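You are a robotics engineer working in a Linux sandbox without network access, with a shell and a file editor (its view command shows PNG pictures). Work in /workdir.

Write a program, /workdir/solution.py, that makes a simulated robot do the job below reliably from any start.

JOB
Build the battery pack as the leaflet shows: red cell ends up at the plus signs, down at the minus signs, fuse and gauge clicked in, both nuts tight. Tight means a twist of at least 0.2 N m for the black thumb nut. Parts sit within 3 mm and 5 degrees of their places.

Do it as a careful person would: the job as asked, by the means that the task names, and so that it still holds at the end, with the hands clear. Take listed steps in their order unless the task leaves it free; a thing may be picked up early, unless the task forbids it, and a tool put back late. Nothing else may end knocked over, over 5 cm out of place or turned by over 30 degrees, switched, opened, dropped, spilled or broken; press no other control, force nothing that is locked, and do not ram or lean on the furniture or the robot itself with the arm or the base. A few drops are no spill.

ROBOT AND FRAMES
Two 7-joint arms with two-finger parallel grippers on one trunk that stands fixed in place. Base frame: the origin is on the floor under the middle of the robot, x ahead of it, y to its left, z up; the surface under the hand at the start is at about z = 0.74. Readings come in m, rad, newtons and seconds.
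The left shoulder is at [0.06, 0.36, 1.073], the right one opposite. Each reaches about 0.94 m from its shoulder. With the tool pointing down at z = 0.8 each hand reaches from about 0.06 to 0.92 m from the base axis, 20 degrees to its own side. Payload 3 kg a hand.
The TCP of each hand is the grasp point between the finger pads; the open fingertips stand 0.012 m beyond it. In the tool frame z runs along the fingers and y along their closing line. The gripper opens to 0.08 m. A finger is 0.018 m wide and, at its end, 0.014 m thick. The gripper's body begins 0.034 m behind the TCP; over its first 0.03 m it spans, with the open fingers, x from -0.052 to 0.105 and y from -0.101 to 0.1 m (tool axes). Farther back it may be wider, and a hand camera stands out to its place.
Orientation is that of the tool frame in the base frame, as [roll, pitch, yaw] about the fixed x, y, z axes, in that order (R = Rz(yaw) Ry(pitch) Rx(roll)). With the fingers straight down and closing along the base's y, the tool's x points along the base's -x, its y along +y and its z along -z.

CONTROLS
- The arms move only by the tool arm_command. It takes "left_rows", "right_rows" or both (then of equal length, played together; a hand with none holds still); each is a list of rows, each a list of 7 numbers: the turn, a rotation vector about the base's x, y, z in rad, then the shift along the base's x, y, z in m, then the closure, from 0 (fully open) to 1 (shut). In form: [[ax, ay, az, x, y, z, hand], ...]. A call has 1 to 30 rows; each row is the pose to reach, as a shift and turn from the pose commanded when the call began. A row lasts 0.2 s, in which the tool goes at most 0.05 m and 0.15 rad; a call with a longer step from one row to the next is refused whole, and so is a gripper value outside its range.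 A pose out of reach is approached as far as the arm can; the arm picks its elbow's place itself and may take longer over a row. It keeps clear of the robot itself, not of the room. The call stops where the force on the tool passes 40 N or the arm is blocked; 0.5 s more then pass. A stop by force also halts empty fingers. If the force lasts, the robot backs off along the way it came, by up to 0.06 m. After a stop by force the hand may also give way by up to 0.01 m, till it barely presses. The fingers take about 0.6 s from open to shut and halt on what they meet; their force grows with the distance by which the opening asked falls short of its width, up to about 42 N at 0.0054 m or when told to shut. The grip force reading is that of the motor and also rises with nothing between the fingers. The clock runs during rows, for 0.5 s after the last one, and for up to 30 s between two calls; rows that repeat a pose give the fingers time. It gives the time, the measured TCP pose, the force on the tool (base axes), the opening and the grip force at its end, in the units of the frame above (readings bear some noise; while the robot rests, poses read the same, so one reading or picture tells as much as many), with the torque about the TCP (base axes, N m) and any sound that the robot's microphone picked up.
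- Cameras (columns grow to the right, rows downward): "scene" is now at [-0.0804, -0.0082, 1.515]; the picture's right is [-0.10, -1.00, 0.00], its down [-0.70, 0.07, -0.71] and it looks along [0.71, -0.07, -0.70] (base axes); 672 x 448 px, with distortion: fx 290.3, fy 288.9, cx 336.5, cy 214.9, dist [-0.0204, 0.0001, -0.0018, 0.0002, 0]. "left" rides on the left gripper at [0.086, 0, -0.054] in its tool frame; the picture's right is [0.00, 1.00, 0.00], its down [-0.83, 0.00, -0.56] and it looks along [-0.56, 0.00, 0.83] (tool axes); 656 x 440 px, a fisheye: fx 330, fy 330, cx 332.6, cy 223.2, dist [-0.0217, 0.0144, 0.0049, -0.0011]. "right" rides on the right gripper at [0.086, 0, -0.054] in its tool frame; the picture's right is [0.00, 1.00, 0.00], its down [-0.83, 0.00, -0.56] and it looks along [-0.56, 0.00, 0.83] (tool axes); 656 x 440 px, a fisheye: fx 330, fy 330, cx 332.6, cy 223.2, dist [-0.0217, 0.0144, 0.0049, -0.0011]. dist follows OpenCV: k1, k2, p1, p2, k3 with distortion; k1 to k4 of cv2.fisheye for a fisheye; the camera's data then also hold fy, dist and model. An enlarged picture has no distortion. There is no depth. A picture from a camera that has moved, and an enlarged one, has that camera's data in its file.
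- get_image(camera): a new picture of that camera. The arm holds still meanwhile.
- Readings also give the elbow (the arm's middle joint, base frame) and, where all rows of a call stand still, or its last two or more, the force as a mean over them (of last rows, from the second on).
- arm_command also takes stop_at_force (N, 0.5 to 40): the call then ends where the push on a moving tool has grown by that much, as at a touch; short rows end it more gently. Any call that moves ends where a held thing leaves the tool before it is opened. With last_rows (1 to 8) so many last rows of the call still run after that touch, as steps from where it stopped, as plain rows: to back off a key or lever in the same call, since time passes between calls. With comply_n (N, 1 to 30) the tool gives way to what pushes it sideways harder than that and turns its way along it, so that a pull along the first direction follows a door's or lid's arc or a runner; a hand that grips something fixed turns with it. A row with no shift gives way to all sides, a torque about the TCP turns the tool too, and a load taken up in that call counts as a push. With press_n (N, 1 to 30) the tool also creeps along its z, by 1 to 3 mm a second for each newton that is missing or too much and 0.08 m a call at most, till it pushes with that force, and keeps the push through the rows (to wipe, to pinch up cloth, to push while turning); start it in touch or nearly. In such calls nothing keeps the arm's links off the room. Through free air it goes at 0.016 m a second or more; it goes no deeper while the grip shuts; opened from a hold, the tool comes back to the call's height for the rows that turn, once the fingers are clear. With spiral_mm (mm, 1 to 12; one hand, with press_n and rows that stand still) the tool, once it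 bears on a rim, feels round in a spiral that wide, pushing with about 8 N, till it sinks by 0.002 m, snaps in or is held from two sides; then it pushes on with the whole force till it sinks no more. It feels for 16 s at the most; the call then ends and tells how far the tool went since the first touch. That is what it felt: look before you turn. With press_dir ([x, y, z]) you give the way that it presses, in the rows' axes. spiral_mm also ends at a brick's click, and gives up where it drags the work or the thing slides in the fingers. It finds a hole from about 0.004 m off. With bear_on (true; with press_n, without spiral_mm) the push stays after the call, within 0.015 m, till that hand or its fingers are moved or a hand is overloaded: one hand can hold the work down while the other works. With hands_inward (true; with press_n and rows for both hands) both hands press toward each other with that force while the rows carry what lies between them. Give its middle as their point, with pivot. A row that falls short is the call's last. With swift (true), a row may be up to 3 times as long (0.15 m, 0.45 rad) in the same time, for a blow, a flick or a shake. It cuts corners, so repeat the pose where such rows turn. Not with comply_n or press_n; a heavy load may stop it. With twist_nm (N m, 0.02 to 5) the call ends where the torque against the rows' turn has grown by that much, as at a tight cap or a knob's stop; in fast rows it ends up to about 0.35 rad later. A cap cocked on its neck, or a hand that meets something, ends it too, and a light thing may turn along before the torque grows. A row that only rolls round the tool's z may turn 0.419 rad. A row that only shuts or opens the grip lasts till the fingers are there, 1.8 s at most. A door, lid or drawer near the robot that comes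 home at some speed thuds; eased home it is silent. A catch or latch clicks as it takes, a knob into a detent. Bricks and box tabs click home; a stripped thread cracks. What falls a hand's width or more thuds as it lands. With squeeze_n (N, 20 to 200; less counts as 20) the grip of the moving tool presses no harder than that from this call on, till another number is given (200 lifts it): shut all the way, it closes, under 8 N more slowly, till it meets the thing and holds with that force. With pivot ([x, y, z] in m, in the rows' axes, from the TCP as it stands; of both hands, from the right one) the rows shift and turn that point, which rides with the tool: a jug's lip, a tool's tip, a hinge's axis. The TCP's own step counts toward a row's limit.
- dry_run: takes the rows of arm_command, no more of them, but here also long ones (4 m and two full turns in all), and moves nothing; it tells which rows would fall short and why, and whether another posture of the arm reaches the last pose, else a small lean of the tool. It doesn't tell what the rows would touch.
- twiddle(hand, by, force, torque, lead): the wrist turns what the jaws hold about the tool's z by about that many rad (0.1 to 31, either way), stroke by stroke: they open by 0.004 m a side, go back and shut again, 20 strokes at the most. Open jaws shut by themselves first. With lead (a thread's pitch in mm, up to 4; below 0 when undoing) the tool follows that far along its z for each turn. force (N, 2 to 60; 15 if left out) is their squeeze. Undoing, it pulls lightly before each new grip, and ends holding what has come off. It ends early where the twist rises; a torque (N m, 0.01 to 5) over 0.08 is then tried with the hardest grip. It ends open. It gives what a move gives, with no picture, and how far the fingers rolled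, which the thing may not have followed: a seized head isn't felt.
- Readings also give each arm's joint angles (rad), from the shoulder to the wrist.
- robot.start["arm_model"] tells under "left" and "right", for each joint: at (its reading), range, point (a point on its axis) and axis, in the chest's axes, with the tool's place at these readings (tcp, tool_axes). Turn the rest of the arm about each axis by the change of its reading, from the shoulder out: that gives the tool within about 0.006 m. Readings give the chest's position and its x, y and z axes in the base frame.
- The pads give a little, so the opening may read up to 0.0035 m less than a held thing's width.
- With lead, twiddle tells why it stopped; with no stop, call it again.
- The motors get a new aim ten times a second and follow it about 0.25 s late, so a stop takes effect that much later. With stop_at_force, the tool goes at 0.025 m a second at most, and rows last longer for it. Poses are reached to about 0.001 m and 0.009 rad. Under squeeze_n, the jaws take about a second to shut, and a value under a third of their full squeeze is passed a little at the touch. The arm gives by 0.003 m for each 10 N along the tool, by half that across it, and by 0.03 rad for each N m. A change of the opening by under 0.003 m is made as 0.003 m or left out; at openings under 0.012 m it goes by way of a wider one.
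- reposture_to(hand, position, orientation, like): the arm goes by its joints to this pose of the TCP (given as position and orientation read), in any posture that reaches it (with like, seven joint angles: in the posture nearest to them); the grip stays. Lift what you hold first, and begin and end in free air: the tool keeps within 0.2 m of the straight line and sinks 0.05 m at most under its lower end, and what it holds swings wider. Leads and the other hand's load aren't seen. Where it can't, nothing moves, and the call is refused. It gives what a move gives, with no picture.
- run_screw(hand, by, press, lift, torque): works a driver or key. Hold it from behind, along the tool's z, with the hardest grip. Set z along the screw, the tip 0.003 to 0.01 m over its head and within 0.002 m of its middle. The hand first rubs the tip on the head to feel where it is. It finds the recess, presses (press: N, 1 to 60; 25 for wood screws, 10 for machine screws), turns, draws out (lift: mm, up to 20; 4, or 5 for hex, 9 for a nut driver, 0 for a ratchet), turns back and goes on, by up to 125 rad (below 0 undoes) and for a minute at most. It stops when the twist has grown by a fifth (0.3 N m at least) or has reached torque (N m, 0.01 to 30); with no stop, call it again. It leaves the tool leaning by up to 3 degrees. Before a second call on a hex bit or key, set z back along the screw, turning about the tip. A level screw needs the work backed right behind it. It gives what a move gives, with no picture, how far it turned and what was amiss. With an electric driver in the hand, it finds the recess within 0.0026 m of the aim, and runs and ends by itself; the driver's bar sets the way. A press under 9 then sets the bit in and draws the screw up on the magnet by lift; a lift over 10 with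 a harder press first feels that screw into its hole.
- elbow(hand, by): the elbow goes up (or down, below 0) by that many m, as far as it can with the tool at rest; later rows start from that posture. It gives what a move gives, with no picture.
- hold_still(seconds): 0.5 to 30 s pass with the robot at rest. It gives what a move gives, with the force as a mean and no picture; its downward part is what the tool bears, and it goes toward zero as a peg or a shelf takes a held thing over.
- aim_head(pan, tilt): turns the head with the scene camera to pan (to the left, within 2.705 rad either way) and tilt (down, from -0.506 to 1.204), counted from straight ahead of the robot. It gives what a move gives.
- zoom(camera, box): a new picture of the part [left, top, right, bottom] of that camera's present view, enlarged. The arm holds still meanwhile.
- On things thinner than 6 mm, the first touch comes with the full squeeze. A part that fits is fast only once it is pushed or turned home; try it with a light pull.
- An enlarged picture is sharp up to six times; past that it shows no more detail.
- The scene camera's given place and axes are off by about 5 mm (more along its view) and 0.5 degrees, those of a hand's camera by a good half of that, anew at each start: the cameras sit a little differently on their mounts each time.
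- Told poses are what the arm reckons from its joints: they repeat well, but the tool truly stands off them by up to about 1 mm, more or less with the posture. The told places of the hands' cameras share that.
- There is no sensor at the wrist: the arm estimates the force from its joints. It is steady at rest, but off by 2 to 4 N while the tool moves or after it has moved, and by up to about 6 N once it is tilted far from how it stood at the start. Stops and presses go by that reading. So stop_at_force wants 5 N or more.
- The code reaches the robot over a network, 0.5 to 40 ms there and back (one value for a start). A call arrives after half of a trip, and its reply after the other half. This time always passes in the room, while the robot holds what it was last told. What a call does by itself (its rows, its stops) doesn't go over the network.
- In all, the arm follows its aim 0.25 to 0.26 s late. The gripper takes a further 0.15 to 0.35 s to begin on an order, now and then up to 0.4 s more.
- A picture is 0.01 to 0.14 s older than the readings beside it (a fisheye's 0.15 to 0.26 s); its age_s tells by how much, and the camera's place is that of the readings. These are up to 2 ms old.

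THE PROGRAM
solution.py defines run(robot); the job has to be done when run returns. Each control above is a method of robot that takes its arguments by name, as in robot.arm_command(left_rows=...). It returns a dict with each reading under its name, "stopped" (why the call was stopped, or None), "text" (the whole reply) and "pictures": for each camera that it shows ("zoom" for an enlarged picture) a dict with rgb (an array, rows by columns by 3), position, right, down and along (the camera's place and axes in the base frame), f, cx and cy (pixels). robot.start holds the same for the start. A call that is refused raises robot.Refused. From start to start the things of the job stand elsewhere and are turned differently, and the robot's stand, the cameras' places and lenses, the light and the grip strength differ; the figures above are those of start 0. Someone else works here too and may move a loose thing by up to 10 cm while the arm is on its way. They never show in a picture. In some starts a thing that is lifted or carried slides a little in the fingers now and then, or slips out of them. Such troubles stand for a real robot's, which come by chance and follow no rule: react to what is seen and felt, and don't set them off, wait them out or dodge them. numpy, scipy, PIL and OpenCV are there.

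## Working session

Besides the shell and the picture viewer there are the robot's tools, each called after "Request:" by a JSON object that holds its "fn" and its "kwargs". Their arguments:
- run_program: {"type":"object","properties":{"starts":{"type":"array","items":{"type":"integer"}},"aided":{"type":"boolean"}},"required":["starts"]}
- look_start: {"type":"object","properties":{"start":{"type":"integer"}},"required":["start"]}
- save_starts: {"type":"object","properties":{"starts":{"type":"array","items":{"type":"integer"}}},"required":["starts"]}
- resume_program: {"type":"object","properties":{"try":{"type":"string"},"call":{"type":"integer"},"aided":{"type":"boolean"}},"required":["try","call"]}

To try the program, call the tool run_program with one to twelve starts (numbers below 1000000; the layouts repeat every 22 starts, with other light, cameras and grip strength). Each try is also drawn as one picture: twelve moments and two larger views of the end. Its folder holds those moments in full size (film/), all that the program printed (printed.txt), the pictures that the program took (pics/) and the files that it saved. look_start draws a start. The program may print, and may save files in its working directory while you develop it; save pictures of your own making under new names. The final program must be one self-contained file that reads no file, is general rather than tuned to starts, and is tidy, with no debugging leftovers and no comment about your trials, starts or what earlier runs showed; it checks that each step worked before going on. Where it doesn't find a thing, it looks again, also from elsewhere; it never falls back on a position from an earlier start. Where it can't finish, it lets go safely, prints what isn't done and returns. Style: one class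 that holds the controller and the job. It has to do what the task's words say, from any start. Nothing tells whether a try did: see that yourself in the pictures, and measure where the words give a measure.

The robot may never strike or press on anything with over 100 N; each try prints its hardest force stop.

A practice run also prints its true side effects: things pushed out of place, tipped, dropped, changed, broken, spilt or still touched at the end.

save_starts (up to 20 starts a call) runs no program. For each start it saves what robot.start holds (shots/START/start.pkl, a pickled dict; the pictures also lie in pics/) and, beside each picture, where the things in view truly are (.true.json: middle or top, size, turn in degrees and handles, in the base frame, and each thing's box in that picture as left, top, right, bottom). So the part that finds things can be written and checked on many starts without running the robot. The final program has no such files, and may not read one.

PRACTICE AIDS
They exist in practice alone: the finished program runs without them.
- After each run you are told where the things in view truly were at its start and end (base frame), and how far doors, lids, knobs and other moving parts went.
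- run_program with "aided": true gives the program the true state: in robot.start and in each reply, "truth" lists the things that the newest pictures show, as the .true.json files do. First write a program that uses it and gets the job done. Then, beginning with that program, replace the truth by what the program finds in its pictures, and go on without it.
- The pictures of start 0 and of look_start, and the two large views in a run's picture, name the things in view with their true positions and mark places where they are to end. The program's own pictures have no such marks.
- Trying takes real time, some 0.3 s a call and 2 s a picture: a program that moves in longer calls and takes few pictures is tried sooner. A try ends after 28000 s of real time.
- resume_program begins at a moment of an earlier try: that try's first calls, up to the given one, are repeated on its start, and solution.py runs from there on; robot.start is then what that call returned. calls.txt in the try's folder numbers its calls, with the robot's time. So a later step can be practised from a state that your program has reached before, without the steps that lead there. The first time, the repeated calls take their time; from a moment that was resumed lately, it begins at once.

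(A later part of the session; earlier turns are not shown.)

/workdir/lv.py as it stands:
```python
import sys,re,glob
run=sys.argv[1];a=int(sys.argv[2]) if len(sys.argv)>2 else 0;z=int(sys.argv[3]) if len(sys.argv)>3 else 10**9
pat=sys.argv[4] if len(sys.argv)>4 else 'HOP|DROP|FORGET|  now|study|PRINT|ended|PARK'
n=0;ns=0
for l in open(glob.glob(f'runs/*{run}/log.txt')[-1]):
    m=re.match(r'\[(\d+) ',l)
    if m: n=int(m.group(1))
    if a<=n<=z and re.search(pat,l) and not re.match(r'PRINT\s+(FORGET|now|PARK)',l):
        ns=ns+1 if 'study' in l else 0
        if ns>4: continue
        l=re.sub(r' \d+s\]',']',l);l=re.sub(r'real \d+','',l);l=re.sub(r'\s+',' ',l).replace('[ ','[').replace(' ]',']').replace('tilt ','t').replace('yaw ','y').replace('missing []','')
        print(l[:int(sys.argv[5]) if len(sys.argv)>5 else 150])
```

Request:
{"fn": "run_program", "kwargs": {"starts": [110,111,112,113,114,115,116,117,118,119,121,122]}}

```text
start 110: the program ran to its end; ended at 1186 s after 661 calls; force stops 0; side effects: none; picture: runs/065_start110/film.png
truly, at the start (base frame, m): pack cell middle [0.616, 0.32, 0.78], turned -173.0 degrees; pack cell middle [0.65, 0.281, 0.78], turned -90.0 degrees; pack cell middle [0.65, 0.227, 0.78], turned -90.0 degrees; pack cell middle [0.627, 0.103, 0.78], turned -4.0 degrees; pack cell middle [0.712, 0.335, 0.78], turned -90.0 degrees; pack cell middle [0.754, 0.292, 0.78], turned -77.0 degrees; pack cell middle [0.737, 0.218, 0.78], turned 151.0 degrees; pack cell middle [0.712, 0.173, 0.78], turned -90.0 degrees; cell frame middle [0.836, 0.216, 0.758], turned 178.0 degrees; link plate middle [0.704, -0.047, 0.753], turned 2.0 degrees; link plate middle [0.882, 0.102, 0.753], turned -54.0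 degrees; protection board middle [0.607, -0.315, 0.759], turned 58.0 degrees; pack hood middle [0.853, -0.362, 0.764], turned -92.0 degrees; pack fuse middle [0.705, -0.201, 0.751], turned -122.0 degrees; gauge module middle [0.705, -0.426, 0.746], turned 9.0 degrees; black thumb nut middle [0.766, -0.279, 0.756], turned 34.0 degrees
truly, at the end (base frame, m): pack cell middle [0.788, 0.036, 0.786], turned 126.0 degrees; pack cell middle [0.787, 0.012, 0.786], turned -121.0 degrees; pack cell middle [0.787, -0.036, 0.786], turned -102.0 degrees; pack cell middle [0.763, -0.012, 0.786], turned -19.0 degrees; pack cell middle [0.763, -0.036, 0.786], turned -121.0 degrees; pack cell middle [0.787, -0.012, 0.786], turned -107.0 degrees; pack cell middle [0.764, 0.036, 0.786], turned 46.0 degrees; pack cell middle [0.763, 0.012, 0.786], turned -105.0 degrees; cell frame middle [0.775, 0.0, 0.818], turned 90.0 degrees; link plate middle [0.775, 0.023, 0.824], turned -90.0 degrees; link plate middle [0.775, -0.024, 0.824], turned -90.0 degrees; protection board middle [0.775, 0.0, 0.836], turned -90.0 degrees; pack hood middle [0.775, 0.0, 0.842], turned -90.0 degrees; pack fuse middle [0.766, 0.034, 0.842], turned 90.0 degrees; gauge module middle [0.764, -0.034, 0.842], turned -90.0 degrees; black thumb nut middle [0.775, 0.062, 0.866], turned 49.0 degrees
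[660] The pack is built.
[661] real 1344 sim 1186 calls 661 room (0.033, 237) offset [-1.1 -0.2  0.3]

start 111: the program ran to its end; ended at 1390 s after 766 calls; force stops 1, the hardest at 40 N; side effects: none; picture: runs/065_start111/film.png
truly, at the start (base frame, m): pack cell middle [0.603, 0.34, 0.78], turned 26.0 degrees; pack cell middle [0.65, 0.281, 0.78], turned -90.0 degrees; pack cell middle [0.65, 0.227, 0.78], turned -90.0 degrees; pack cell middle [0.61, 0.146, 0.78], turned -67.0 degrees; pack cell middle [0.712, 0.335, 0.78], turned -90.0 degrees; pack cell middle [0.739, 0.291, 0.78], turned 30.0 degrees; pack cell middle [0.712, 0.227, 0.78], turned -90.0 degrees; pack cell middle [0.712, 0.173, 0.78], turned -90.0 degrees; cell frame middle [0.837, 0.181, 0.758], turned 164.0 degrees; link plate middle [0.858, -0.021, 0.753], turned 37.0 degrees; link plate middle [0.683, -0.104, 0.753], turned 75.0 degrees; protection board middle [0.624, -0.332, 0.755], turned 21.0 degrees; pack hood middle [0.828, -0.235, 0.764], turned -90.0 degrees; pack fuse middle [0.854, -0.126, 0.751], turned -153.0 degrees; gauge module middle [0.891, -0.268, 0.754], turned 102.0 degrees; black thumb nut middle [0.738, -0.296, 0.756], turned -90.0 degrees
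truly, at the end (base frame, m): pack cell middle [0.788, 0.036, 0.786], turned -34.0 degrees; pack cell middle [0.787, 0.012, 0.786], turned -120.0 degrees; pack cell middle [0.787, -0.036, 0.786], turned -90.0 degrees; pack cell middle [0.763, -0.012, 0.786], turned -80.0 degrees; pack cell middle [0.763, -0.036, 0.786], turned -121.0 degrees; pack cell middle [0.787, -0.012, 0.786], turned 0.0 degrees; pack cell middle [0.764, 0.036, 0.786], turned 179.0 degrees; pack cell middle [0.763, 0.012, 0.786], turned -105.0 degrees; cell frame middle [0.776, 0.0, 0.818], turned -90.0 degrees; link plate middle [0.776, -0.024, 0.824], turned 90.0 degrees; protection board middle [0.776, 0.0, 0.836], turned -90.0 degrees; pack hood middle [0.776, 0.0, 0.842], turned -90.0 degrees; pack fuse middle [0.766, 0.035, 0.842], turned 90.0 degrees; gauge module middle [0.765, -0.033, 0.842], turned -90.0 degrees; black thumb nut middle [0.775, -0.062, 0.866], turned -99.0 degrees; black thumb nut middle [0.776, 0.062, 0.866], turned -100.0 degrees
[231] the link slipped out of the fingers
[235] FORGET link [ 89.3 -74.7  91.1] tilt 0.2 yaw 167.4
[237]   now link [110.5 -81.7   0. ] tilt 0.1 yaw 172.5 missing []
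[292] FORGET fuse [128.1  80.8   2.7] tilt 89.9 yaw -63.3
[303]   now fuse [136.2  87.1   2.7] tilt 90.0 yaw -136.2 missing []
[763] The pack is built.
[766] real 1576 sim 1390 calls 766 room (0.083, 411) offset [ 0.5 -0.7  0.2]

start 112: the program ran to its end; ended at 1189 s after 653 calls; force stops 0; side effects: none; picture: runs/065_start112/film.png
truly, at the start (base frame, m): pack cell middle [0.566, 0.337, 0.78], turned -169.0 degrees; pack cell middle [0.6, 0.281, 0.78], turned -90.0 degrees; pack cell middle [0.6, 0.227, 0.78], turned -90.0 degrees; pack cell middle [0.546, 0.16, 0.78], turned 123.0 degrees; pack cell middle [0.662, 0.335, 0.78], turned -90.0 degrees; pack cell middle [0.692, 0.266, 0.78], turned -157.0 degrees; pack cell middle [0.662, 0.227, 0.78], turned -90.0 degrees; pack cell middle [0.662, 0.173, 0.78], turned -90.0 degrees; cell frame middle [0.777, 0.221, 0.758], turned -76.0 degrees; link plate middle [0.612, 0.086, 0.753], turned 83.0 degrees; link plate middle [0.549, -0.088, 0.753], turned -93.0 degrees; protection board middle [0.567, -0.337, 0.755], turned -56.0 degrees; pack hood middle [0.82, -0.349, 0.764], turned 136.0 degrees; pack fuse middle [0.711, -0.201, 0.751], turned 52.0 degrees; gauge module middle [0.699, -0.398, 0.75], turned -127.0 degrees; black thumb nut middle [0.688, -0.296, 0.756], turned -90.0 degrees
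truly, at the end (base frame, m): pack cell middle [0.737, -0.011, 0.786], turned 161.0 degrees; pack cell middle [0.713, -0.035, 0.786], turned -122.0 degrees; pack cell middle [0.737, -0.036, 0.786], turned 180.0 degrees; pack cell middle [0.713, -0.011, 0.786], turned 108.0 degrees; pack cell middle [0.737, 0.012, 0.786], turned -120.0 degrees; pack cell middle [0.713, 0.037, 0.786], turned 98.0 degrees; pack cell middle [0.737, 0.037, 0.786], turned -135.0 degrees; pack cell middle [0.713, 0.013, 0.786], turned -105.0 degrees; cell frame middle [0.726, 0.001, 0.818], turned -90.0 degrees; link plate middle [0.726, 0.025, 0.824], turned 0.0 degrees; link plate middle [0.726, -0.023, 0.824], turned -91.0 degrees; protection board middle [0.726, 0.001, 0.836], turned -90.0 degrees; pack hood middle [0.726, 0.001, 0.842], turned -90.0 degrees; pack fuse middle [0.716, 0.035, 0.842], turned 90.0 degrees; gauge module middle [0.715, -0.033, 0.842], turned -90.0 degrees; black thumb nut middle [0.726, 0.062, 0.866], turned -33.0 degrees
[652] The pack is built.
[653] real 1393 sim 1189 calls 653 room (0.092, 313) offset [-0.7 -0.8 -0.2]

start 113: the program ran to its end; ended at 1247 s after 680 calls; force stops 0; side effects: none; picture: runs/065_start113/film.png
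truly, at the start (base frame, m): pack cell middle [0.522, 0.277, 0.78], turned -146.0 degrees; pack cell middle [0.55, 0.181, 0.78], turned -90.0 degrees; pack cell middle [0.55, 0.127, 0.78], turned -90.0 degrees; pack cell middle [0.516, 0.003, 0.78], turned 99.0 degrees; pack cell middle [0.612, 0.235, 0.78], turned -90.0 degrees; pack cell middle [0.612, 0.181, 0.78], turned -90.0 degrees; pack cell middle [0.647, 0.151, 0.78], turned -114.0 degrees; pack cell middle [0.612, 0.073, 0.78], turned -90.0 degrees; cell frame middle [0.786, 0.169, 0.758], turned -175.0 degrees; link plate middle [0.685, 0.064, 0.753], turned 125.0 degrees; link plate middle [0.541, -0.22, 0.753], turned 106.0 degrees; protection board middle [0.544, -0.401, 0.762], turned 81.0 degrees; pack hood middle [0.728, -0.335, 0.764], turned -90.0 degrees; pack fuse middle [0.6, -0.287, 0.751], turned -169.0 degrees; gauge module middle [0.603, -0.48, 0.754], turned -76.0 degrees; black thumb nut middle [0.72, -0.441, 0.756], turned -146.0 degrees
truly, at the end (base frame, m): pack cell middle [0.663, -0.063, 0.786], turned -147.0 degrees; pack cell middle [0.688, -0.136, 0.786], turned -103.0 degrees; pack cell middle [0.663, -0.087, 0.786], turned -103.0 degrees; pack cell middle [0.688, -0.064, 0.786], turned 68.0 degrees; pack cell middle [0.688, -0.087, 0.786], turned -105.0 degrees; pack cell middle [0.688, -0.111, 0.786], turned -120.0 degrees; pack cell middle [0.663, -0.111, 0.786], turned -147.0 degrees; pack cell middle [0.663, -0.135, 0.786], turned -104.0 degrees; cell frame middle [0.675, -0.1, 0.818], turned 90.0 degrees; link plate middle [0.675, -0.124, 0.824], turned 89.0 degrees; link plate middle [0.675, -0.076, 0.824], turned 88.0 degrees; protection board middle [0.675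, -0.1, 0.836], turned -90.0 degrees; pack hood middle [0.675, -0.099, 0.842], turned -91.0 degrees; pack fuse middle [0.666, -0.066, 0.842], turned 90.0 degrees; gauge module middle [0.664, -0.134, 0.843], turned -90.0 degrees; black thumb nut middle [0.676, -0.038, 0.866], turned -108.0 degrees
[679] The pack is built.
[680] real 1488 sim 1246 calls 680 room (0.094, 287) offset [ 0.8  0.  -0.2]

start 114: the program ran to its end; ended at 1390 s after 758 calls; force stops 0; side effects: none; picture: runs/065_start114/film.png
truly, at the start (base frame, m): pack cell middle [0.663, 0.242, 0.78], turned -137.0 degrees; pack cell middle [0.7, 0.181, 0.78], turned -90.0 degrees; pack cell middle [0.7, 0.127, 0.78], turned -90.0 degrees; pack cell middle [0.655, 0.046, 0.78], turned -78.0 degrees; pack cell middle [0.762, 0.235, 0.78], turned -90.0 degrees; pack cell middle [0.789, 0.185, 0.78], turned -86.0 degrees; pack cell middle [0.796, 0.148, 0.78], turned 97.0 degrees; pack cell middle [0.762, 0.073, 0.78], turned -90.0 degrees; cell frame middle [0.884, 0.157, 0.758], turned -120.0 degrees; link plate middle [0.73, 0.003, 0.753], turned -139.0 degrees; link plate middle [0.908, -0.114, 0.753], turned -23.0 degrees; protection board middle [0.68, -0.326, 0.763], turned -61.0 degrees; pack hood middle [0.922, -0.368, 0.764], turned -6.0 degrees; pack fuse middle [0.822, -0.313, 0.751], turned 72.0 degrees; gauge module middle [0.746, -0.485, 0.754], turned 158.0 degrees; black thumb nut middle [0.843, -0.442, 0.756], turned 25.0 degrees
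truly, at the end (base frame, m): pack cell middle [0.814, -0.063, 0.786], turned -138.0 degrees; pack cell middle [0.813, -0.135, 0.786], turned -166.0 degrees; pack cell middle [0.814, -0.087, 0.786], turned -91.0 degrees; pack cell middle [0.814, -0.111, 0.786], turned -51.0 degrees; pack cell middle [0.838, -0.136, 0.786], turned -119.0 degrees; pack cell middle [0.838, -0.063, 0.786], turned -85.0 degrees; pack cell middle [0.837, -0.111, 0.786], turned 98.0 degrees; pack cell middle [0.838, -0.088, 0.786], turned -76.0 degrees; cell frame middle [0.826, -0.099, 0.818], turned -90.0 degrees; link plate middle [0.826, -0.074, 0.824], turned 0.0 degrees; link plate middle [0.826, -0.123, 0.824], turned -90.0 degrees; protection board middle [0.826, -0.1, 0.836], turned -90.0 degrees; pack hood middle [0.826, -0.099, 0.842], turned -90.0 degrees; pack fuse middle [0.817, -0.065, 0.842], turned 90.0 degrees; gauge module middle [0.815, -0.133, 0.842], turned -90.0 degrees; black thumb nut middle [0.825, -0.161, 0.866], turned 70.0 degrees
[104]   rub STOP asked [-0.  0.  0.] moved [-0.7 -0.2 -2.7] F [-2.2  1.   2.6]
[262] FORGET frame [-257.4   58.8    0.1] tilt 0.1 yaw 150.1
[264]   now frame [-315.1   19.1    0.1] tilt 0.1 yaw 147.6 missing []
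[757] The pack is built.
[758] real 1521 sim 1389 calls 758 room (0.059, 271) offset [ 0.5  2.  -0.3]

start 115: the program ran to its end; ended at 1319 s after 716 calls; force stops 0; side effects: none; picture: runs/065_start115/film.png
truly, at the start (base frame, m): pack cell middle [0.602, 0.25, 0.78], turned 42.0 degrees; pack cell middle [0.65, 0.181, 0.78], turned -90.0 degrees; pack cell middle [0.65, 0.127, 0.78], turned -90.0 degrees; pack cell middle [0.664, 0.015, 0.78], turned 12.0 degrees; pack cell middle [0.712, 0.235, 0.78], turned -90.0 degrees; pack cell middle [0.712, 0.181, 0.78], turned -90.0 degrees; pack cell middle [0.751, 0.162, 0.78], turned 103.0 degrees; pack cell middle [0.712, 0.073, 0.78], turned -90.0 degrees; cell frame middle [0.847, 0.137, 0.758], turned -52.0 degrees; link plate middle [0.642, -0.119, 0.753], turned -19.0 degrees; link plate middle [0.847, -0.161, 0.753], turned -1.0 degrees; protection board middle [0.673, -0.388, 0.763], turned 104.0 degrees; pack hood middle [0.806, -0.416, 0.764], turned -98.0 degrees; pack fuse middle [0.736, -0.225, 0.751], turned 109.0 degrees; gauge module middle [0.707, -0.494, 0.752], turned 42.0 degrees; black thumb nut middle [0.885, -0.378, 0.756], turned 133.0 degrees
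truly, at the end (base frame, m): pack cell middle [0.763, -0.064, 0.786], turned 27.0 degrees; pack cell middle [0.787, -0.136, 0.786], turned 135.0 degrees; pack cell middle [0.763, -0.088, 0.786], turned -120.0 degrees; pack cell middle [0.788, -0.112, 0.786], turned 4.0 degrees; pack cell middle [0.763, -0.136, 0.786], turned -124.0 degrees; pack cell middle [0.763, -0.112, 0.786], turned -135.0 degrees; pack cell middle [0.787, -0.064, 0.786], turned 162.0 degrees; pack cell middle [0.788, -0.088, 0.786], turned -105.0 degrees; cell frame middle [0.776, -0.1, 0.818], turned 90.0 degrees; link plate middle [0.776, -0.124, 0.824], turned 90.0 degrees; link plate middle [0.775, -0.076, 0.824], turned -90.0 degrees; protection board middle [0.776, -0.1, 0.836], turned -90.0 degrees; pack hood middle [0.776, -0.1, 0.842], turned -90.0 degrees; pack fuse middle [0.766, -0.066, 0.842], turned 90.0 degrees; gauge module middle [0.765, -0.134, 0.843], turned -90.0 degrees; black thumb nut middle [0.776, -0.038, 0.866], turned -161.0 degrees
[258] FORGET fuse [126.3 -41.4   2.7] tilt 90.0 yaw -161.2
[264]   now fuse [120.8 -28.6   2.7] tilt 90.0 yaw -123.9 missing []
[715] The pack is built.
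[716] real 1556 sim 1319 calls 716 room (0.055, 60) offset [-0.5  0.1  0.3]

start 116: the program ran to its end; ended at 1372 s after 747 calls; force stops 0; side effects: none; picture: runs/065_start116/film.png
truly, at the start (base frame, m): pack cell middle [0.642, 0.262, 0.78], turned -113.0 degrees; pack cell middle [0.65, 0.181, 0.78], turned -90.0 degrees; pack cell middle [0.65, 0.127, 0.78], turned -90.0 degrees; pack cell middle [0.612, 0.092, 0.78], turned 149.0 degrees; pack cell middle [0.712, 0.235, 0.78], turned -90.0 degrees; pack cell middle [0.712, 0.181, 0.78], turned -90.0 degrees; pack cell middle [0.753, 0.123, 0.78], turned 77.0 degrees; pack cell middle [0.712, 0.073, 0.78], turned -90.0 degrees; cell frame middle [0.846, 0.069, 0.758], turned 74.0 degrees; link plate middle [0.67, -0.093, 0.753], turned 119.0 degrees; link plate middle [0.626, 0.002, 0.753], turned -55.0 degrees; protection board middle [0.616, -0.413, 0.76], turned 87.0 degrees; pack hood middle [0.828, -0.335, 0.764], turned -90.0 degrees; pack fuse middle [0.707, -0.227, 0.751], turned 86.0 degrees; gauge module middle [0.871, -0.446, 0.754], turned -117.0 degrees; black thumb nut middle [0.738, -0.396, 0.756], turned -90.0 degrees
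truly, at the end (base frame, m): pack cell middle [0.763, -0.063, 0.786], turned -113.0 degrees; pack cell middle [0.787, -0.136, 0.786], turned 129.0 degrees; pack cell middle [0.763, -0.087, 0.786], turned -120.0 degrees; pack cell middle [0.787, -0.111, 0.786], turned 119.0 degrees; pack cell middle [0.763, -0.136, 0.786], turned -124.0 degrees; pack cell middle [0.763, -0.112, 0.786], turned -138.0 degrees; pack cell middle [0.787, -0.063, 0.786], turned 4.0 degrees; pack cell middle [0.787, -0.088, 0.786], turned -105.0 degrees; cell frame middle [0.776, -0.099, 0.818], turned 90.0 degrees; link plate middle [0.776, -0.123, 0.824], turned 0.0 degrees; link plate middle [0.776, -0.075, 0.824], turned 1.0 degrees; protection board middle [0.776, -0.099, 0.836], turned -90.0 degrees; pack hood middle [0.776, -0.099, 0.842], turned -90.0 degrees; pack fuse middle [0.766, -0.065, 0.842], turned 90.0 degrees; black thumb nut middle [0.775, -0.162, 0.866], turned -58.0 degrees; black thumb nut middle [0.776, -0.038, 0.866], turned -75.0 degrees
[86] the cell slipped out of the fingers
[90] FORGET cell [-209.4  -21.2  111.7] tilt 0.2 yaw 90.0
[97]   now cell [-224.6  -42.5   27.4] tilt 47.0 yaw 89.4 missing []
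[159] the cell slipped out of the fingers
[163] FORGET cell [-277.7 -122.3  107.6] tilt 0.2 yaw -1.1
[167]   now cell [-281.1 -125.1   32. ] tilt 0.0 yaw 90.0 missing []
[247] the board slipped out of the fingers
[251] FORGET board [ 211.2 -122.8   96.6] tilt 13.1 yaw -123.4
[253]   now board [ 239.5 -122.1    8. ] tilt 0.0 yaw -132.4 missing []
[291] the fuse has turned too far in the fingers
[292] PARK
[297] FORGET fuse [ 28.8 -83.5  82.9] tilt 15.0 yaw -164.5
[303]   now fuse [ 81.5 -50.2   2.9] tilt 70.3 yaw -173.9 missing []
[746] The pack is built.
[747] real 1511 sim 1371 calls 747 room (0.052, 310) offset [-0.9  0.5 -0.4]

start 117: the program ran to its end; ended at 1116 s after 626 calls; force stops 0; side effects: none; picture: runs/065_start117/film.png
truly, at the start (base frame, m): pack cell middle [0.51, 0.219, 0.78], turned -70.0 degrees; pack cell middle [0.55, 0.131, 0.78], turned -90.0 degrees; pack cell middle [0.55, 0.077, 0.78], turned -90.0 degrees; pack cell middle [0.52, 0.019, 0.78], turned 129.0 degrees; pack cell middle [0.612, 0.185, 0.78], turned -90.0 degrees; pack cell middle [0.652, 0.103, 0.78], turned -179.0 degrees; pack cell middle [0.64, 0.057, 0.78], turned -162.0 degrees; pack cell middle [0.612, 0.023, 0.78], turned -90.0 degrees; cell frame middle [0.765, 0.117, 0.758], turned -100.0 degrees; link plate middle [0.76, -0.212, 0.753], turned 46.0 degrees; link plate middle [0.595, -0.245, 0.753], turned -175.0 degrees; protection board middle [0.535, -0.374, 0.755], turned -26.0 degrees; pack hood middle [0.807, -0.417, 0.764], turned -175.0 degrees; pack fuse middle [0.709, -0.37, 0.751], turned -56.0 degrees; gauge module middle [0.623, -0.584, 0.746], turned 54.0 degrees; black thumb nut middle [0.644, -0.483, 0.756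], turned 82.0 degrees
truly, at the end (base frame, m): pack cell middle [0.664, -0.114, 0.786], turned -54.0 degrees; pack cell middle [0.664, -0.138, 0.786], turned -120.0 degrees; pack cell middle [0.688, -0.186, 0.786], turned -101.0 degrees; pack cell middle [0.688, -0.162, 0.786], turned 103.0 degrees; pack cell middle [0.688, -0.138, 0.786], turned -119.0 degrees; pack cell middle [0.687, -0.114, 0.787], turned -101.0 degrees; pack cell middle [0.664, -0.162, 0.786], turned -176.0 degrees; pack cell middle [0.664, -0.186, 0.786], turned -44.0 degrees; cell frame middle [0.677, -0.15, 0.818], turned -90.0 degrees; link plate middle [0.677, -0.174, 0.824], turned 1.0 degrees; link plate middle [0.676, -0.126, 0.824], turned -90.0 degrees; protection board middle [0.677, -0.151, 0.836], turned -90.0 degrees; pack hood middle [0.676, -0.15, 0.842], turned -90.0 degrees; pack fuse middle [0.666, -0.117, 0.842], turned 90.0 degrees; black thumb nut middle [0.676, -0.212, 0.866], turned 108.0 degrees; black thumb nut middle [0.676, -0.088, 0.866], turned -58.0 degrees
[625] The pack is built.
[626] real 1361 sim 1115 calls 626 room (0.041, 232) offset [-0.5  0.3  0.3]

start 118: the program ran to its end; ended at 1275 s after 730 calls; force stops 0; side effects: none; picture: runs/065_start118/film.png
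truly, at the start (base frame, m): pack cell middle [0.488, 0.271, 0.78], turned 107.0 degrees; pack cell middle [0.55, 0.231, 0.78], turned -90.0 degrees; pack cell middle [0.55, 0.177, 0.78], turned -90.0 degrees; pack cell middle [0.566, 0.097, 0.78], turned 4.0 degrees; pack cell middle [0.612, 0.285, 0.78], turned -90.0 degrees; pack cell middle [0.612, 0.231, 0.78], turned -90.0 degrees; pack cell middle [0.637, 0.164, 0.78], turned 173.0 degrees; pack cell middle [0.612, 0.123, 0.78], turned -90.0 degrees; cell frame middle [0.708, 0.204, 0.758], turned -90.0 degrees; link plate middle [0.585, 0.033, 0.753], turned -42.0 degrees; link plate middle [0.756, 0.071, 0.753], turned -91.0 degrees; protection board middle [0.532, -0.405, 0.758], turned 68.0 degrees; pack hood middle [0.728, -0.285, 0.764], turned -90.0 degrees; pack fuse middle [0.65, -0.25, 0.751], turned 49.0 degrees; gauge module middle [0.702, -0.393, 0.754], turned 70.0 degrees; black thumb nut middle [0.627, -0.329, 0.756], turned 28.0 degrees
truly, at the end (base frame, m): pack cell middle [0.664, -0.013, 0.786], turned 107.0 degrees; pack cell middle [0.687, -0.038, 0.786], turned -105.0 degrees; pack cell middle [0.663, -0.037, 0.786], turned -105.0 degrees; pack cell middle [0.688, -0.014, 0.786], turned -27.0 degrees; pack cell middle [0.663, -0.085, 0.786], turned -121.0 degrees; pack cell middle [0.687, -0.061, 0.786], turned -105.0 degrees; pack cell middle [0.663, -0.061, 0.786], turned 158.0 degrees; pack cell middle [0.687, -0.085, 0.786], turned -105.0 degrees; cell frame middle [0.676, -0.049, 0.818], turned -91.0 degrees; link plate middle [0.676, -0.025, 0.824], turned -91.0 degrees; link plate middle [0.675, -0.073, 0.824], turned -90.0 degrees; protection board middle [0.675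, -0.049, 0.836], turned -91.0 degrees; pack hood middle [0.675, -0.049, 0.842], turned -91.0 degrees; pack fuse middle [0.666, -0.015, 0.842], turned 89.0 degrees; gauge module middle [0.664, -0.083, 0.843], turned -91.0 degrees; black thumb nut middle [0.676, 0.012, 0.866], turned 44.0 degrees
[586] FORGET nut [394.8  51.5  -8.1] tilt 0.0 yaw 101.0
[588]   now nut [395.5  52.   -8.1] tilt 0.0 yaw 100.4 missing []
[729] The pack is built.
[730] real 1573 sim 1275 calls 730 room (0.054, 179) offset [-0.8 -0.2  0.6]

start 119: the program ran to its end; ended at 1264 s after 668 calls; force stops 0; side effects: none; picture: runs/065_start119/film.png
truly, at the start (base frame, m): pack cell middle [0.543, 0.335, 0.78], turned 180.0 degrees; pack cell middle [0.6, 0.281, 0.78], turned -90.0 degrees; pack cell middle [0.6, 0.227, 0.78], turned -90.0 degrees; pack cell middle [0.599, 0.136, 0.78], turned -152.0 degrees; pack cell middle [0.662, 0.335, 0.78], turned -90.0 degrees; pack cell middle [0.662, 0.281, 0.78], turned -90.0 degrees; pack cell middle [0.662, 0.227, 0.78], turned -90.0 degrees; pack cell middle [0.662, 0.173, 0.78], turned -90.0 degrees; cell frame middle [0.765, 0.196, 0.758], turned 47.0 degrees; link plate middle [0.825, 0.083, 0.753], turned 170.0 degrees; link plate middle [0.589, 0.041, 0.753], turned 61.0 degrees; protection board middle [0.801, -0.379, 0.755], turned 166.0 degrees; pack hood middle [0.575, -0.364, 0.764], turned 75.0 degrees; pack fuse middle [0.691, -0.139, 0.751], turned 114.0 degrees; gauge module middle [0.874, -0.245, 0.751], turned 170.0 degrees; black thumb nut middle [0.698, -0.275, 0.756], turned -14.0 degrees
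truly, at the end (base frame, m): pack cell middle [0.738, -0.012, 0.786], turned 149.0 degrees; pack cell middle [0.714, -0.036, 0.786], turned -123.0 degrees; pack cell middle [0.737, -0.035, 0.786], turned 169.0 degrees; pack cell middle [0.714, -0.011, 0.786], turned -168.0 degrees; pack cell middle [0.713, 0.013, 0.786], turned -120.0 degrees; pack cell middle [0.713, 0.037, 0.786], turned 149.0 degrees; pack cell middle [0.737, 0.037, 0.786], turned -135.0 degrees; pack cell middle [0.738, 0.012, 0.786], turned -105.0 degrees; cell frame middle [0.725, 0.001, 0.818], turned 89.0 degrees; link plate middle [0.725, 0.025, 0.824], turned 90.0 degrees; link plate middle [0.725, -0.023, 0.824], turned 0.0 degrees; protection board middle [0.726, 0.001, 0.836], turned -90.0 degrees; pack hood middle [0.726, 0.001, 0.842], turned -90.0 degrees; pack fuse middle [0.716, 0.034, 0.842], turned 90.0 degrees; gauge module middle [0.715, -0.033, 0.842], turned -90.0 degrees; black thumb nut middle [0.726, 0.063, 0.866], turned -31.0 degrees
[667] The pack is built.
[668] real 1483 sim 1264 calls 668 room (0.04, 193) offset [-1.2 -0.  -0.2]

start 121: the program ran to its end; ended at 1242 s after 702 calls; force stops 0; side effects: none; picture: runs/065_start121/film.png
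truly, at the start (base frame, m): pack cell middle [0.6, 0.425, 0.78], turned 14.0 degrees; pack cell middle [0.65, 0.331, 0.78], turned -90.0 degrees; pack cell middle [0.65, 0.277, 0.78], turned -90.0 degrees; pack cell middle [0.595, 0.158, 0.78], turned 22.0 degrees; pack cell middle [0.712, 0.385, 0.78], turned -90.0 degrees; pack cell middle [0.712, 0.331, 0.78], turned -90.0 degrees; pack cell middle [0.712, 0.277, 0.78], turned -90.0 degrees; pack cell middle [0.712, 0.223, 0.78], turned -90.0 degrees; cell frame middle [0.784, 0.321, 0.758], turned 71.0 degrees; link plate middle [0.885, 0.228, 0.753], turned 3.0 degrees; link plate middle [0.751, 0.175, 0.753], turned -86.0 degrees; protection board middle [0.668, -0.192, 0.763], turned -70.0 degrees; pack hood middle [0.806, -0.311, 0.764], turned 7.0 degrees; pack fuse middle [0.888, -0.119, 0.751], turned 144.0 degrees; gauge module middle [0.741, -0.406, 0.746], turned 16.0 degrees; black thumb nut middle [0.768, -0.232, 0.756], turned 76.0 degrees
truly, at the end (base frame, m): pack cell middle [0.787, 0.087, 0.786], turned -77.0 degrees; pack cell middle [0.787, 0.063, 0.786], turned -104.0 degrees; pack cell middle [0.763, 0.014, 0.786], turned -122.0 degrees; pack cell middle [0.763, 0.087, 0.786], turned -68.0 degrees; pack cell middle [0.762, 0.062, 0.786], turned -120.0 degrees; pack cell middle [0.763, 0.039, 0.786], turned -120.0 degrees; pack cell middle [0.787, 0.039, 0.786], turned -120.0 degrees; pack cell middle [0.787, 0.014, 0.786], turned -149.0 degrees; cell frame middle [0.775, 0.051, 0.818], turned 90.0 degrees; link plate middle [0.775, 0.027, 0.824], turned -90.0 degrees; link plate middle [0.775, 0.075, 0.824], turned 89.0 degrees; protection board middle [0.775, 0.05, 0.836],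 turned -90.0 degrees; pack hood middle [0.775, 0.051, 0.842], turned -90.0 degrees; pack fuse middle [0.765, 0.084, 0.842], turned 90.0 degrees; gauge module middle [0.764, 0.016, 0.842], turned -90.0 degrees; black thumb nut middle [0.775, -0.012, 0.866], turned 98.0 degrees
[699] The pack is built.
[702] real 1476 sim 1242 calls 702 room (0.064, 186) offset [0.9 0.8 0.6]

start 122: the program ran to its end; ended at 1211 s after 657 calls; force stops 0; side effects: none; picture: runs/065_start122/film.png
truly, at the start (base frame, m): pack cell middle [0.511, 0.357, 0.78], turned -113.0 degrees; pack cell middle [0.55, 0.281, 0.78], turned -90.0 degrees; pack cell middle [0.55, 0.227, 0.78], turned -90.0 degrees; pack cell middle [0.587, 0.136, 0.78], turned 131.0 degrees; pack cell middle [0.612, 0.335, 0.78], turned -90.0 degrees; pack cell middle [0.612, 0.281, 0.78], turned -90.0 degrees; pack cell middle [0.612, 0.227, 0.78], turned -90.0 degrees; pack cell middle [0.612, 0.173, 0.78], turned -90.0 degrees; cell frame middle [0.686, 0.262, 0.758], turned 103.0 degrees; link plate middle [0.543, 0.075, 0.753], turned -99.0 degrees; link plate middle [0.553, -0.056, 0.753], turned -123.0 degrees; protection board middle [0.555, -0.235, 0.763], turned -90.0 degrees; pack hood middle [0.773, -0.32, 0.764], turned 109.0 degrees; pack fuse middle [0.711, -0.16, 0.751], turned 125.0 degrees; gauge module middle [0.674, -0.242, 0.754], turned -152.0 degrees; black thumb nut middle [0.621, -0.303, 0.756], turned -69.0 degrees
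truly, at the end (base frame, m): pack cell middle [0.688, -0.012, 0.786], turned -144.0 degrees; pack cell middle [0.687, -0.035, 0.786], turned 179.0 degrees; pack cell middle [0.688, 0.012, 0.786], turned -104.0 degrees; pack cell middle [0.688, 0.036, 0.786], turned 85.0 degrees; pack cell middle [0.664, 0.013, 0.786], turned -125.0 degrees; pack cell middle [0.663, 0.037, 0.786], turned 166.0 degrees; pack cell middle [0.663, -0.011, 0.786], turned -102.0 degrees; pack cell middle [0.663, -0.035, 0.786], turned -106.0 degrees; cell frame middle [0.676, 0.001, 0.818], turned 90.0 degrees; link plate middle [0.676, -0.023, 0.824], turned 179.0 degrees; link plate middle [0.676, 0.025, 0.824], turned -90.0 degrees; protection board middle [0.676, 0.0, 0.836], turned -90.0 degrees; pack hood middle [0.675, 0.0, 0.842], turned -90.0 degrees; pack fuse middle [0.666, 0.034, 0.842], turned 90.0 degrees; gauge module middle [0.664, -0.034, 0.842], turned -90.0 degrees; black thumb nut middle [0.675, -0.061, 0.866], turned -49.0 degrees
[656] The pack is built.
[657] real 1355 sim 1210 calls 657 room (0.096, 219) offset [-0.1  1.   0. ]
```

```bash
cd /workdir; grep -il crack runs/065_*/log.txt; grep -h "heard" runs/065_*/log.txt | sed 's/.*heard/heard/' | cut -c1-90 | sort | uniq -c; for d in runs/065_start*; do echo $d; grep strokes $d/log.txt | awk '{s=""; for(i=NF-6;i<=NF;i++) s=s" "$i; print NF-3, s}'; done; grep -n "40" runs/065_start111/log.txt | grep -i "reply\|stoptext"
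```

```text
     24 heard': 'snap'}
runs/065_start110
31  0.20(2,0) 0.11(2,1)!6 -0.17(2,-0)!6 -0.08(1,2)!2 -0.12(0,1)!12 -0.07(2,3)!4 -0.16(2,-0)!28
30  0.14(3,1) -0.23(1,3)!25 -0.09(2,-0)!9 -0.20(2,1)!3 -0.43(4,0)!16 0.44(4,3) -0.22(2,1)!8
runs/065_start111
31  -0.14(2,-0) -0.29(2,1)!32 -0.29(2,-0)!2 -0.29(2,0)!4 -0.15(2,-1)!5 -0.17(1,-0)!2 0.16(0,0)
31  0.02(3,3) -0.10(2,0)!4 -0.15(2,0)!13 -0.09(1,0)!5 0.05(4,1) 0.24(1,2) 0.20(2,2)
runs/065_start112
30  0.05(2,4) -0.17(1,2)!16 -0.26(1,3)!3 -0.13(0,2)!2 0.12(2,3) -0.07(2,3)!5 -0.14(1,2)!8
32  -0.30(1,2)!41 -0.19(1,3)!5 -0.11(1,2)!2 -0.23(3,2)!1 0.04(3,2) 0.25(2,2) 0.34(3,4)
runs/065_start113
31  -0.46(1,-0)!72 -0.35(3,1)!2 -0.28(1,2)!2 -0.43(1,1)!3 -0.17(4,0) -0.03(2,0) 0.09(3,0)
31  -0.59(0,1)!22 -0.50(1,1)!1 0.09(1,1) -0.49(1,-1)!5 -0.04(2,0) -0.30(1,0)!10 -0.11(2,1)
runs/065_start114
30  -0.03(3,1) -0.11(1,0)!8 -0.30(2,-0)!15 -0.17(2,1)!7 -0.14(2,0)!3 -0.22(3,-0)!5 -0.27(2,0)!3
30  -0.06(4,1) -0.24(4,1)!34 -0.09(3,0)!5 -0.35(3,0)!0 0.06(1,0) 0.18(2,2) 0.04(1,1)
runs/065_start115
32  -0.03(2,0)!5 0.18(2,0) -0.09(3,1)!6 -0.06(2,0)!14 0.03(1,0)!37 0.24(1,-0) 0.26(2,1)
31  0.00(2,0)!61 0.06(0,-0)!5 0.14(1,1)!1 -0.10(2,-0)!0 -0.16(1,0)!14 0.03(2,0)!9 0.05(1,-0)!33
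runs/065_start116
30  -0.01(3,-2) -0.14(3,-2)!8 0.01(0,-2)!0 -0.07(1,-2)!1 0.23(2,-2) -0.04(1,-0)!35 0.40(2,0)
32  0.01(2,-1)!42 0.00(1,-1)!6 -0.06(2,-1)!6 -0.08(2,-1)!5 0.22(1,2) 0.16(3,0) 0.12(2,-2)
runs/065_start117
30  -0.05(5,-1) -0.21(1,-1)!9 -0.16(1,0)!3 0.03(0,-1)!6 0.29(4,-2) -0.03(1,-1)!3 -0.21(3,-2)!74
30  -0.11(2,-1)!75 0.00(1,-1)!3 -0.23(0,-2)!3 -0.04(2,-1)!5 0.31(4,0) -0.22(1,-1)!28 -0.08(2,-1)!30
runs/065_start118
30  -0.04(1,-2) -0.08(2,-2)!32 -0.15(1,-1)!11 -0.10(2,-1)!33 -0.24(2,-2)!14 -0.18(2,-1)!17 -0.14(3,-1)!3
32  -0.36(3,-1)!33 -0.19(1,-2)!81 -0.21(1,-1)!14 -0.14(1,-2)!7 -0.19(1,-3)!40 0.27(3,1) 0.37(2,-1)
runs/065_start119
32  0.05(1,-1)!42 0.22(1,-2)!1 0.08(2,-1)!2 0.08(1,-0)!26 0.09(4,-1)!25 0.24(1,-1) 0.31(0,-0)
32  0.27(2,-1) 0.02(1,-0)!1 0.06(2,-1)!1 0.05(1,-3)!28 0.32(2,-0) 0.27(1,-0) 0.25(1,-1)
runs/065_start121
30  -0.04(5,1) -0.21(1,0)!27 -0.21(2,1)!6 0.09(3,-1)!4 -0.27(2,0)!1 -0.35(3,-0)!3 -0.28(1,-0)!2
31  -0.36(2,-0)!37 -0.42(2,-0)!6 -0.39(3,0)!7 -0.45(1,0)!7 -0.43(2,1)!17 -0.28(3,0)!2 -0.28(1,0)!66
runs/065_start122
31  -0.17(0,0)!40 -0.10(1,1)!4 -0.29(1,0)!6 -0.27(1,1)!5 0.19(3,0) -0.07(1,0)!2 -0.20(0,-1)!41
31  -0.10(1,1)!69 -0.23(1,0)!10 -0.18(1,1)!5 -0.30(2,1)!6 -0.26(1,-0)!3 0.17(2,4) 0.23(2,4)
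162:[231 440s]   reply: the held thing left the tool {}
163:[231 440s]   stoptext stopped in row 4 (right hand): the held thing left the tool; the commanded pose is now the measured one
217:[289 538s]   reply: the force on the tool passed its limit at 40 N (the readings are from after the stop) {}
218:[289 538s]   stoptext stopped in row 1 (right hand): the force on the tool passed its limit at 40 N (the readings are from after the stop); the commanded pose is now the measured one
293:[402 704s]   reply: None {'heard': 'snap'}
452:[740 1345s]   reply: the torque grew by the amount asked {}
453:[740 1345s]   stoptext stopped in row 2 (right hand): the torque grew by the amount asked; the commanded pose is now the measured one
```

```bash
cd /workdir; python lv.py 065_start111 278 306 . 220
```

```text
[278] lower short 0.48 xy [0.1 0.3] F [2.9 -0.8 0.9] 
[279] jaws 38.00 -> 38.20 
[281] locate v 281 0.82 [-0.7 0.6 80.9] t0.1 y-0.1 off 0.87 
[281] ended [-0.7 0.6 80.9] t0.1 y-0.1 built 
[281] STATE 281 
[281] HOP fuse right stage rough cost 13.68 lean 22 22 from [127.8 81. 2.7] t89.9 y-62.6 
[283] fit fuse v 283 0.96 moved [-0.1 -0.3 -0.] [0. -0. -0.7] 
[285] lower short 0.44 xy [0.4 -0.1] F [0.6 0.1 -0.1] 
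[286] stoptext stopped in row 6 (right hand): the force on the tool changed by as much as was asked; the commanded pose now lies on the row's line, as far along as the tool got 
[286] lower STOP short 1.84 xy [0.5 0.1] F [0.8 0.1 1.2] 
[288] jaws 0.00 -> 0.00 
[289] reply: the force on the tool passed its limit at 40 N (the readings are from after the stop) {} 
[289] stoptext stopped in row 1 (right hand): the force on the tool passed its limit at 40 N (the readings are from after the stop); the commanded pose is now the measured one 
[289] jaws 29.50 -> 30.00 
[290] ended [128.1 80.8 2.7] t89.9 y-63.3 
[290] STATE 290 
[290] HOP fuse right stage rough cost 15.57 lean 22 22 from [128.1 80.8 2.7] t89.9 y-63.3 
[292] fit fuse v 292 0.11 moved [0.9 2.6 0.] [-0. 0. -4.4] 
[292] fit fuse v 292 0.11 moved [1.3 2.4 1.5] [-0.9 -1.1 -3.6] 
[292] FORGET fuse [128.1 80.8 2.7] t89.9 y-63.3 
[295] elbow right 0.87 [0.5 1. -0.4 0.9 0.3 1.3 0.2] tool moved 0.30 
[301] elbow right 1.06 [0.6 1.1 -0.4 1.1 0.2 0.9 0.8] tool moved 0.12 
[303] study fuse [136.1 87.1 3.1] t89.2 y-136.2 0.87 
[303] now fuse [136.2 87.1 2.7] t90.0 y-136.2  
[303] ended [128.1 80.8 2.7] t89.9 y-63.3 
[303] STATE 303 
[303] HOP hood right stage cost 3.12 lean 0 0 from [235. 52.7 0.1] t0.1 y-0.1 
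[305] fit hood v 305 0.95 moved [0.3 -0.1 0.2] [0.1 0.2 0.] 
[305] fit hood v 305 0.67 moved [0. 0. -0.] [-0. -0.1 -0.] 
```

```bash
cd /workdir; cat src/g_handle.py
```

```text
    # ------------------------------------------------------------ taking and placing

    def lower(self, hand, goal, step=2.5 * MM, force=7):
        """Moves gently to a pose unless something is touched; returns how far above it the tool is then."""
        self.glide(hand, goal, step, stop_at_force=force)
        return self.tool(hand)[2, 3] - goal[2, 3]

    def press(self, hand, force, rows=3, **options):
        """Pushes straight down with this force."""
        self.play(hand, [self.aim[hand]] * rows, press_n=force, press_dir=[0, 0, -1], **options)
        self.aim[hand] = shifted(self.aim[hand], -0.3 * MM * force * Z)

    def rub(self, hand, shifts):
        """Presses down lightly while the tool goes through these level shifts, or until it meets resistance."""
        path = shifted(self.aim[hand], shifts)
        for first in range(0, len(path), 30):
            path[:, 2, 3] = self.aim[hand][2, 3]
            if self.play(hand, path[first:first + 30], press_n=7, press_dir=[0, 0, -1], stop_at_force=13):
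                return

    def rise(self, hand, height):
        self.glide(hand, shifted(self.aim[hand], height * Z), 0.015, rest=2)
        self.settle(hand)

    def apart(self, kind, one, other):
        """How far two places of a part are from each other, in m and degrees, its symmetry aside."""
        turned = one @ self.kinds[kind]["spins"]
        angle = np.linalg.norm(turn_of(turned[:, :3, :3] @ other[:3, :3].T), axis=1).min()
        if kind in ("cell", "nut"):
            angle = np.arccos(np.clip(one[:3, 2] @ other[:3, 2], -1, 1))
        return np.linalg.norm(self.middle(kind, one) - self.middle(kind, other)), angle / DEG

    def forget(self, part):
        """Strikes out a part that is not where it was thought to be, and looks for it."""
        self.parts = [other for other in self.parts if other is not part]
        self.seek(self.middle(part["kind"], part["place"]) * [1, 1, 0] + MAT_TOP * Z)

    def inspect(self, part, hand, above, opening):
        """Takes a hand to a pose above a part; returns where the part is seen and how well that matches.

        A part that is hidden from there is looked at from elsewhere."""
        kind, middle = part["kind"], self.middle(part["kind"], part["place"])
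        self.travel(hand, above, opening)
        view = self.snap(hand, middle, self.kinds[kind]["radius"] + 0.012)
        place, match = self.examine(kind, part["place"], [view], part, coloured=False)
        if match < 0.7:
            looser = self.examine(kind, part["place"], [view], part, coloured=False, freely=True)
            place, match = looser if looser[1] > match + 0.15 else (place, match)
        if kind in LOPSIDED:
            reverse = self.examine(kind, place @ spun(180), [view], part, coloured=False)
            place, match = reverse if reverse[1] > match + 0.03 else (place, match)
        if match < 0.4 and self.outline(*self.item(part), view, self.around(middle, part))["seen"] < 0.5:
            place, match = self.study(kind, part["place"], part)
            self.travel(hand, above, opening)
            return self.settled(kind, place), match * self.plausible(kind, place, part)
        return place, match

    def take(self, hop):
        """Looks at the part from just above and grips it; returns whether it is in the hand."""
        part, hand = hop["part"], hop["hand"]
        kind, opening = part["kind"], hop["width"] + PLAY
        grip = inverse(part["place"]) @ hop["take"]
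        height = max(0.035, 0.014 - self.gap(self.relief()[5], hop["take"], self.finger_points(opening)))
        place, match = self.inspect(part, hand, shifted(hop["take"], height * Z), opening)
        if match < 0.4:
            self.forget(part)
            return False
        moved, turned = self.apart(kind, place, part["place"])
        part["place"] = place = self.settled(kind, place) if kind == "nut" else place
        if moved > 5 * MM or turned > 6:
            return False
        tool = place @ grip
        self.glide(hand, shifted(tool, height * Z))
        feel = 1.5 * MM * (kind == "fuse" and abs(place[2, 2]) < 0.5)
        self.lower(hand, shifted(tool, 4 * MM * Z), 4 * MM)
        short = self.lower(hand, shifted(tool, -feel * Z), MM, 5)
        if short < 3.5 * MM + feel:
            if feel:
                self.glide(hand, shifted(self.tool(hand), 0.7 * MM * Z))
            offset = inverse(tool) @ self.tool(hand)
            self.set_jaws(hand, 0)
            least = max(2 * MM, hop["width"] * (0.4 if hop["rough"] else 1) - 4.5 * MM)
            if least < self.opening(hand) < hop["width"] + 2 * MM:
                self.held[hand] = (part, grip @ pose(offset[:3, 3] * [1, 0, 1], turn(turn_of(offset) * Y)))
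                return True
            self.set_jaws(hand, opening)
        part["failed"].append(hop["take"])
        self.rise(hand, height)
        return False

    def check_grip(self, hand, view, rough):
        """Measures how the held part sits between the fingers."""
        part, grip = self.held[hand]
        model, tool = self.models[part["kind"]], view["tool"]
        others, expected = self.around(tool[:3, 3], part), tool @ inverse(grip)
        spread, about = (4, 2, 4, 10, 10, 15) if rough else (3, 1, 3, 1, 5, 1), tool
        pitches, asides = (0, 12, -12, 25, -25), (0, 2.5, -2.5)
        if part["kind"] == "nut" and not rough:     # it lies flat on both pads, and can only slide down
            spread, about = (0.4, 1, 3, 0.02, 0.02, 0.02), pose(tool[:3, 3], attitude(0 * X, swing_and_yaw(tool)[1]))
            pitches = asides = (0,)
        best = (None, 0.0)
        for pitch, slide, aside in product(pitches, (0, -2, 2, 5, 10), asides):
            if best[1] < (0.5 if pitch else 0.7) and not (pitch and aside):
                guess = nudged(expected, spreads((aside, 0, slide, 0, pitch, 0)), about)
                place, share = self.fit(model, guess, [view], others, spread, 3, about)
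                change = inverse(place) @ expected
                share -= 0.3 * np.linalg.norm(turn_of(change)) + 15 * np.linalg.norm(change[:3, 3]) * (not rough)
                best = max(best, (place, share), key=lambda found: found[1])
        if best[1] < 0.3 or self.opening(hand) < 2 * MM:
            raise RuntimeError(f"the {part['kind']} is not held as it should be")
        self.held[hand] = (part, inverse(best[0]) @ tool)

    def hover(self, hand, place, aside=0.0, rough=False):
        """Takes the held part to just above all that stands round a place, and checks the grip there.

        Returns a picture of both, and the height."""
        part, grip = self.held[hand]
        facts, relief = self.kinds[part["kind"]], self.relief([part])
        height = max(0.0, -self.gap(relief[14], place, facts["skin"])) + 0.009
        over = shifted(place, height * Z - aside * self.holder[:3, 1])
        self.travel(hand, over @ grip)
        middle = (self.middle(part["kind"], over) + place[:3, 3]) / 2
        view = self.snap(hand, middle, facts["radius"] + 0.02 + height / 3)
        self.check_grip(hand, view, rough)
        tool = (place @ self.held[hand][1])[None]
        room = min(self.gap(relief[1], tool, self.palm_skin), self.headroom(relief, self.posture(hand, tool)[0]))
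        if room < 0 and not rough:
            raise RuntimeError(f"the {part['kind']} has turned too far in the fingers")
        return view, height

    def drift(self, hand, view, support, near):
        """The small motion that takes a support (model, place) to where the picture shows it."""
        part, grip = self.held[hand]
        others = [item for item in self.around(near, part) if item[0] is not support[0]]
        others.append((self.models[part["kind"]], view["tool"] @ inverse(grip)))
        place, share = self.fit(*support, [view], others, (1.5, 1.5, 1, 0.2, 0.2, 0.4), 3, pose(near))
        return place @ inverse(support[1]) if share > 0.35 else pose()

    def let_go(self, hand, opening):
        """Opens the jaws; what they held stays where it is."""
        if self.held[hand]:
            part, grip = self.held[hand]
            part["place"], self.held[hand] = self.tool(hand) @ inverse(grip), None
        self.set_jaws(hand, opening)

    def set_down(self, hand, place, rough):
        """Lowers the held part at a place until it touches something; returns how far above the place that is."""
        view, height = self.hover(hand, place, rough=rough)
        tool = shifted(view["tool"], -height * Z) if rough else place @ self.held[hand][1]
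        self.glide(hand, shifted(tool, height * Z), 0.02, rest=1)
        return self.lower(hand, shifted(tool, -4 * MM * Z), 1.5 * MM, 5) - 4 * MM

    def rub_in(self, hand, holder):
        """Presses on the holder with shut fingertips and circles, so that it drops between its corner stops."""
        cost, tools = (values[list(self.SIDES).index(hand), 0]
                       for values in self.taking(holder, self.kinds["holder"]["touch"], self.relief()))
        if not np.isfinite(cost.min()):
            raise RuntimeError(f"the {hand} hand can't press on the holder")
        self.rise(hand, 0.045)
        self.travel(hand, shifted(tools[cost.argmin()], 0.07 * Z))
        self.set_jaws(hand, 0)
        self.glide(hand, shifted(tools[cost.argmin()], 0.01 * Z), stop_at_force=7)
        self.lower(hand, shifted(tools[cost.argmin()], -0.01 * Z), 1.5 * MM, 5)
        radii = np.interp(np.arange(60), (0, 24, 44, 59), (1, 3, 3, 0)) * MM
        self.rub(hand, radii[:, None] * spun(np.arange(60) * 20)[:, :3, 0])
        self.rise(hand, 0.01)

    def drag(self, hop):
        """Draws a part over the mat with a shut fingertip, and looks where it has got to."""
        part, hand = hop["part"], hop["hand"]
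        self.travel(hand, shifted(hop["take"], 0.03 * Z), 0)
        self.lower(hand, shifted(hop["take"], -4 * MM * Z), 1.5 * MM, 5)
        self.rub(hand, np.linspace(0, (hop["place"] - part["place"])[:3, 3], 30))
        part["place"] = shifted(part["place"], (self.tool(hand) - hop["take"])[:3, 3] * [1, 1, 0])
        self.rise(hand, 0.03)
        self.forget(part)

    def park(self, hand):
        """Sets the held part down on a free spot of the mat, as it hangs in the fingers, and lets go."""
        part, grip = self.held[hand]
        relief, hanging = self.relief([part]), inverse(self.holder) @ self.tool(hand) @ inverse(grip)
        rests = spun(np.arange(0, 360, 360 / min(12, self.kinds[part["kind"]]["turns"]))) @ pose(axes=hanging[:3, :3])
        tools = self.clearings(part["kind"], rests, relief) @ grip
        tools = np.concatenate([shifted(tools, lift * MM * Z) for lift in (3, 8, 16)])
        cost = (sum(self.strain(hand, shifted(tools, up * Z), relief) for up in (0, 0.04)) + 300 * tools[:, 2, 3]
                + self.crowding(relief, tools, np.full(len(tools), self.opening(hand) + PLAY)))
        if not np.isfinite(cost).any():
            raise RuntimeError(f"there is no room to set the {part['kind']} down")
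        self.travel(hand, shifted(tools[cost.argmin()], 0.03 * Z))
        self.lower(hand, shifted(tools[cost.argmin()], -0.02 * Z), 2 * MM, 5)
        self.let_go(hand, self.opening(hand) + PLAY)

    def put(self, hand, place, support):
        """Lowers the held part to a place on or in its support (model, place), feeling for it if need be."""
        kind = self.held[hand][0]["kind"]
        for _ in range(4):
            view, height = self.hover(hand, place, 0.055 * (self.kinds[kind]["radius"] > 0.05))
            tool = self.drift(hand, view, support, place[:3, 3]) @ place @ self.held[hand][1]
            self.glide(hand, shifted(tool, height * Z), 0.02, rest=1)
            self.settle(hand)
            for _ in range(3):
                if self.lower(hand, tool, 1.2 * MM if kind == "gauge" else 2.5 * MM) < 2 * MM:
                    return
                before = self.tool(hand)
                self.press(hand, 8, spiral_mm=3)
                if self.tool(hand)[2, 3] < tool[2, 3] + 2 * MM:
                    return
                if before[2, 3] - self.tool(hand)[2, 3] < 3 * MM:
                    break
                tool[:2, 3] = self.tool(hand)[:2, 3]
        raise RuntimeError(f"the {kind} does not go in")
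```

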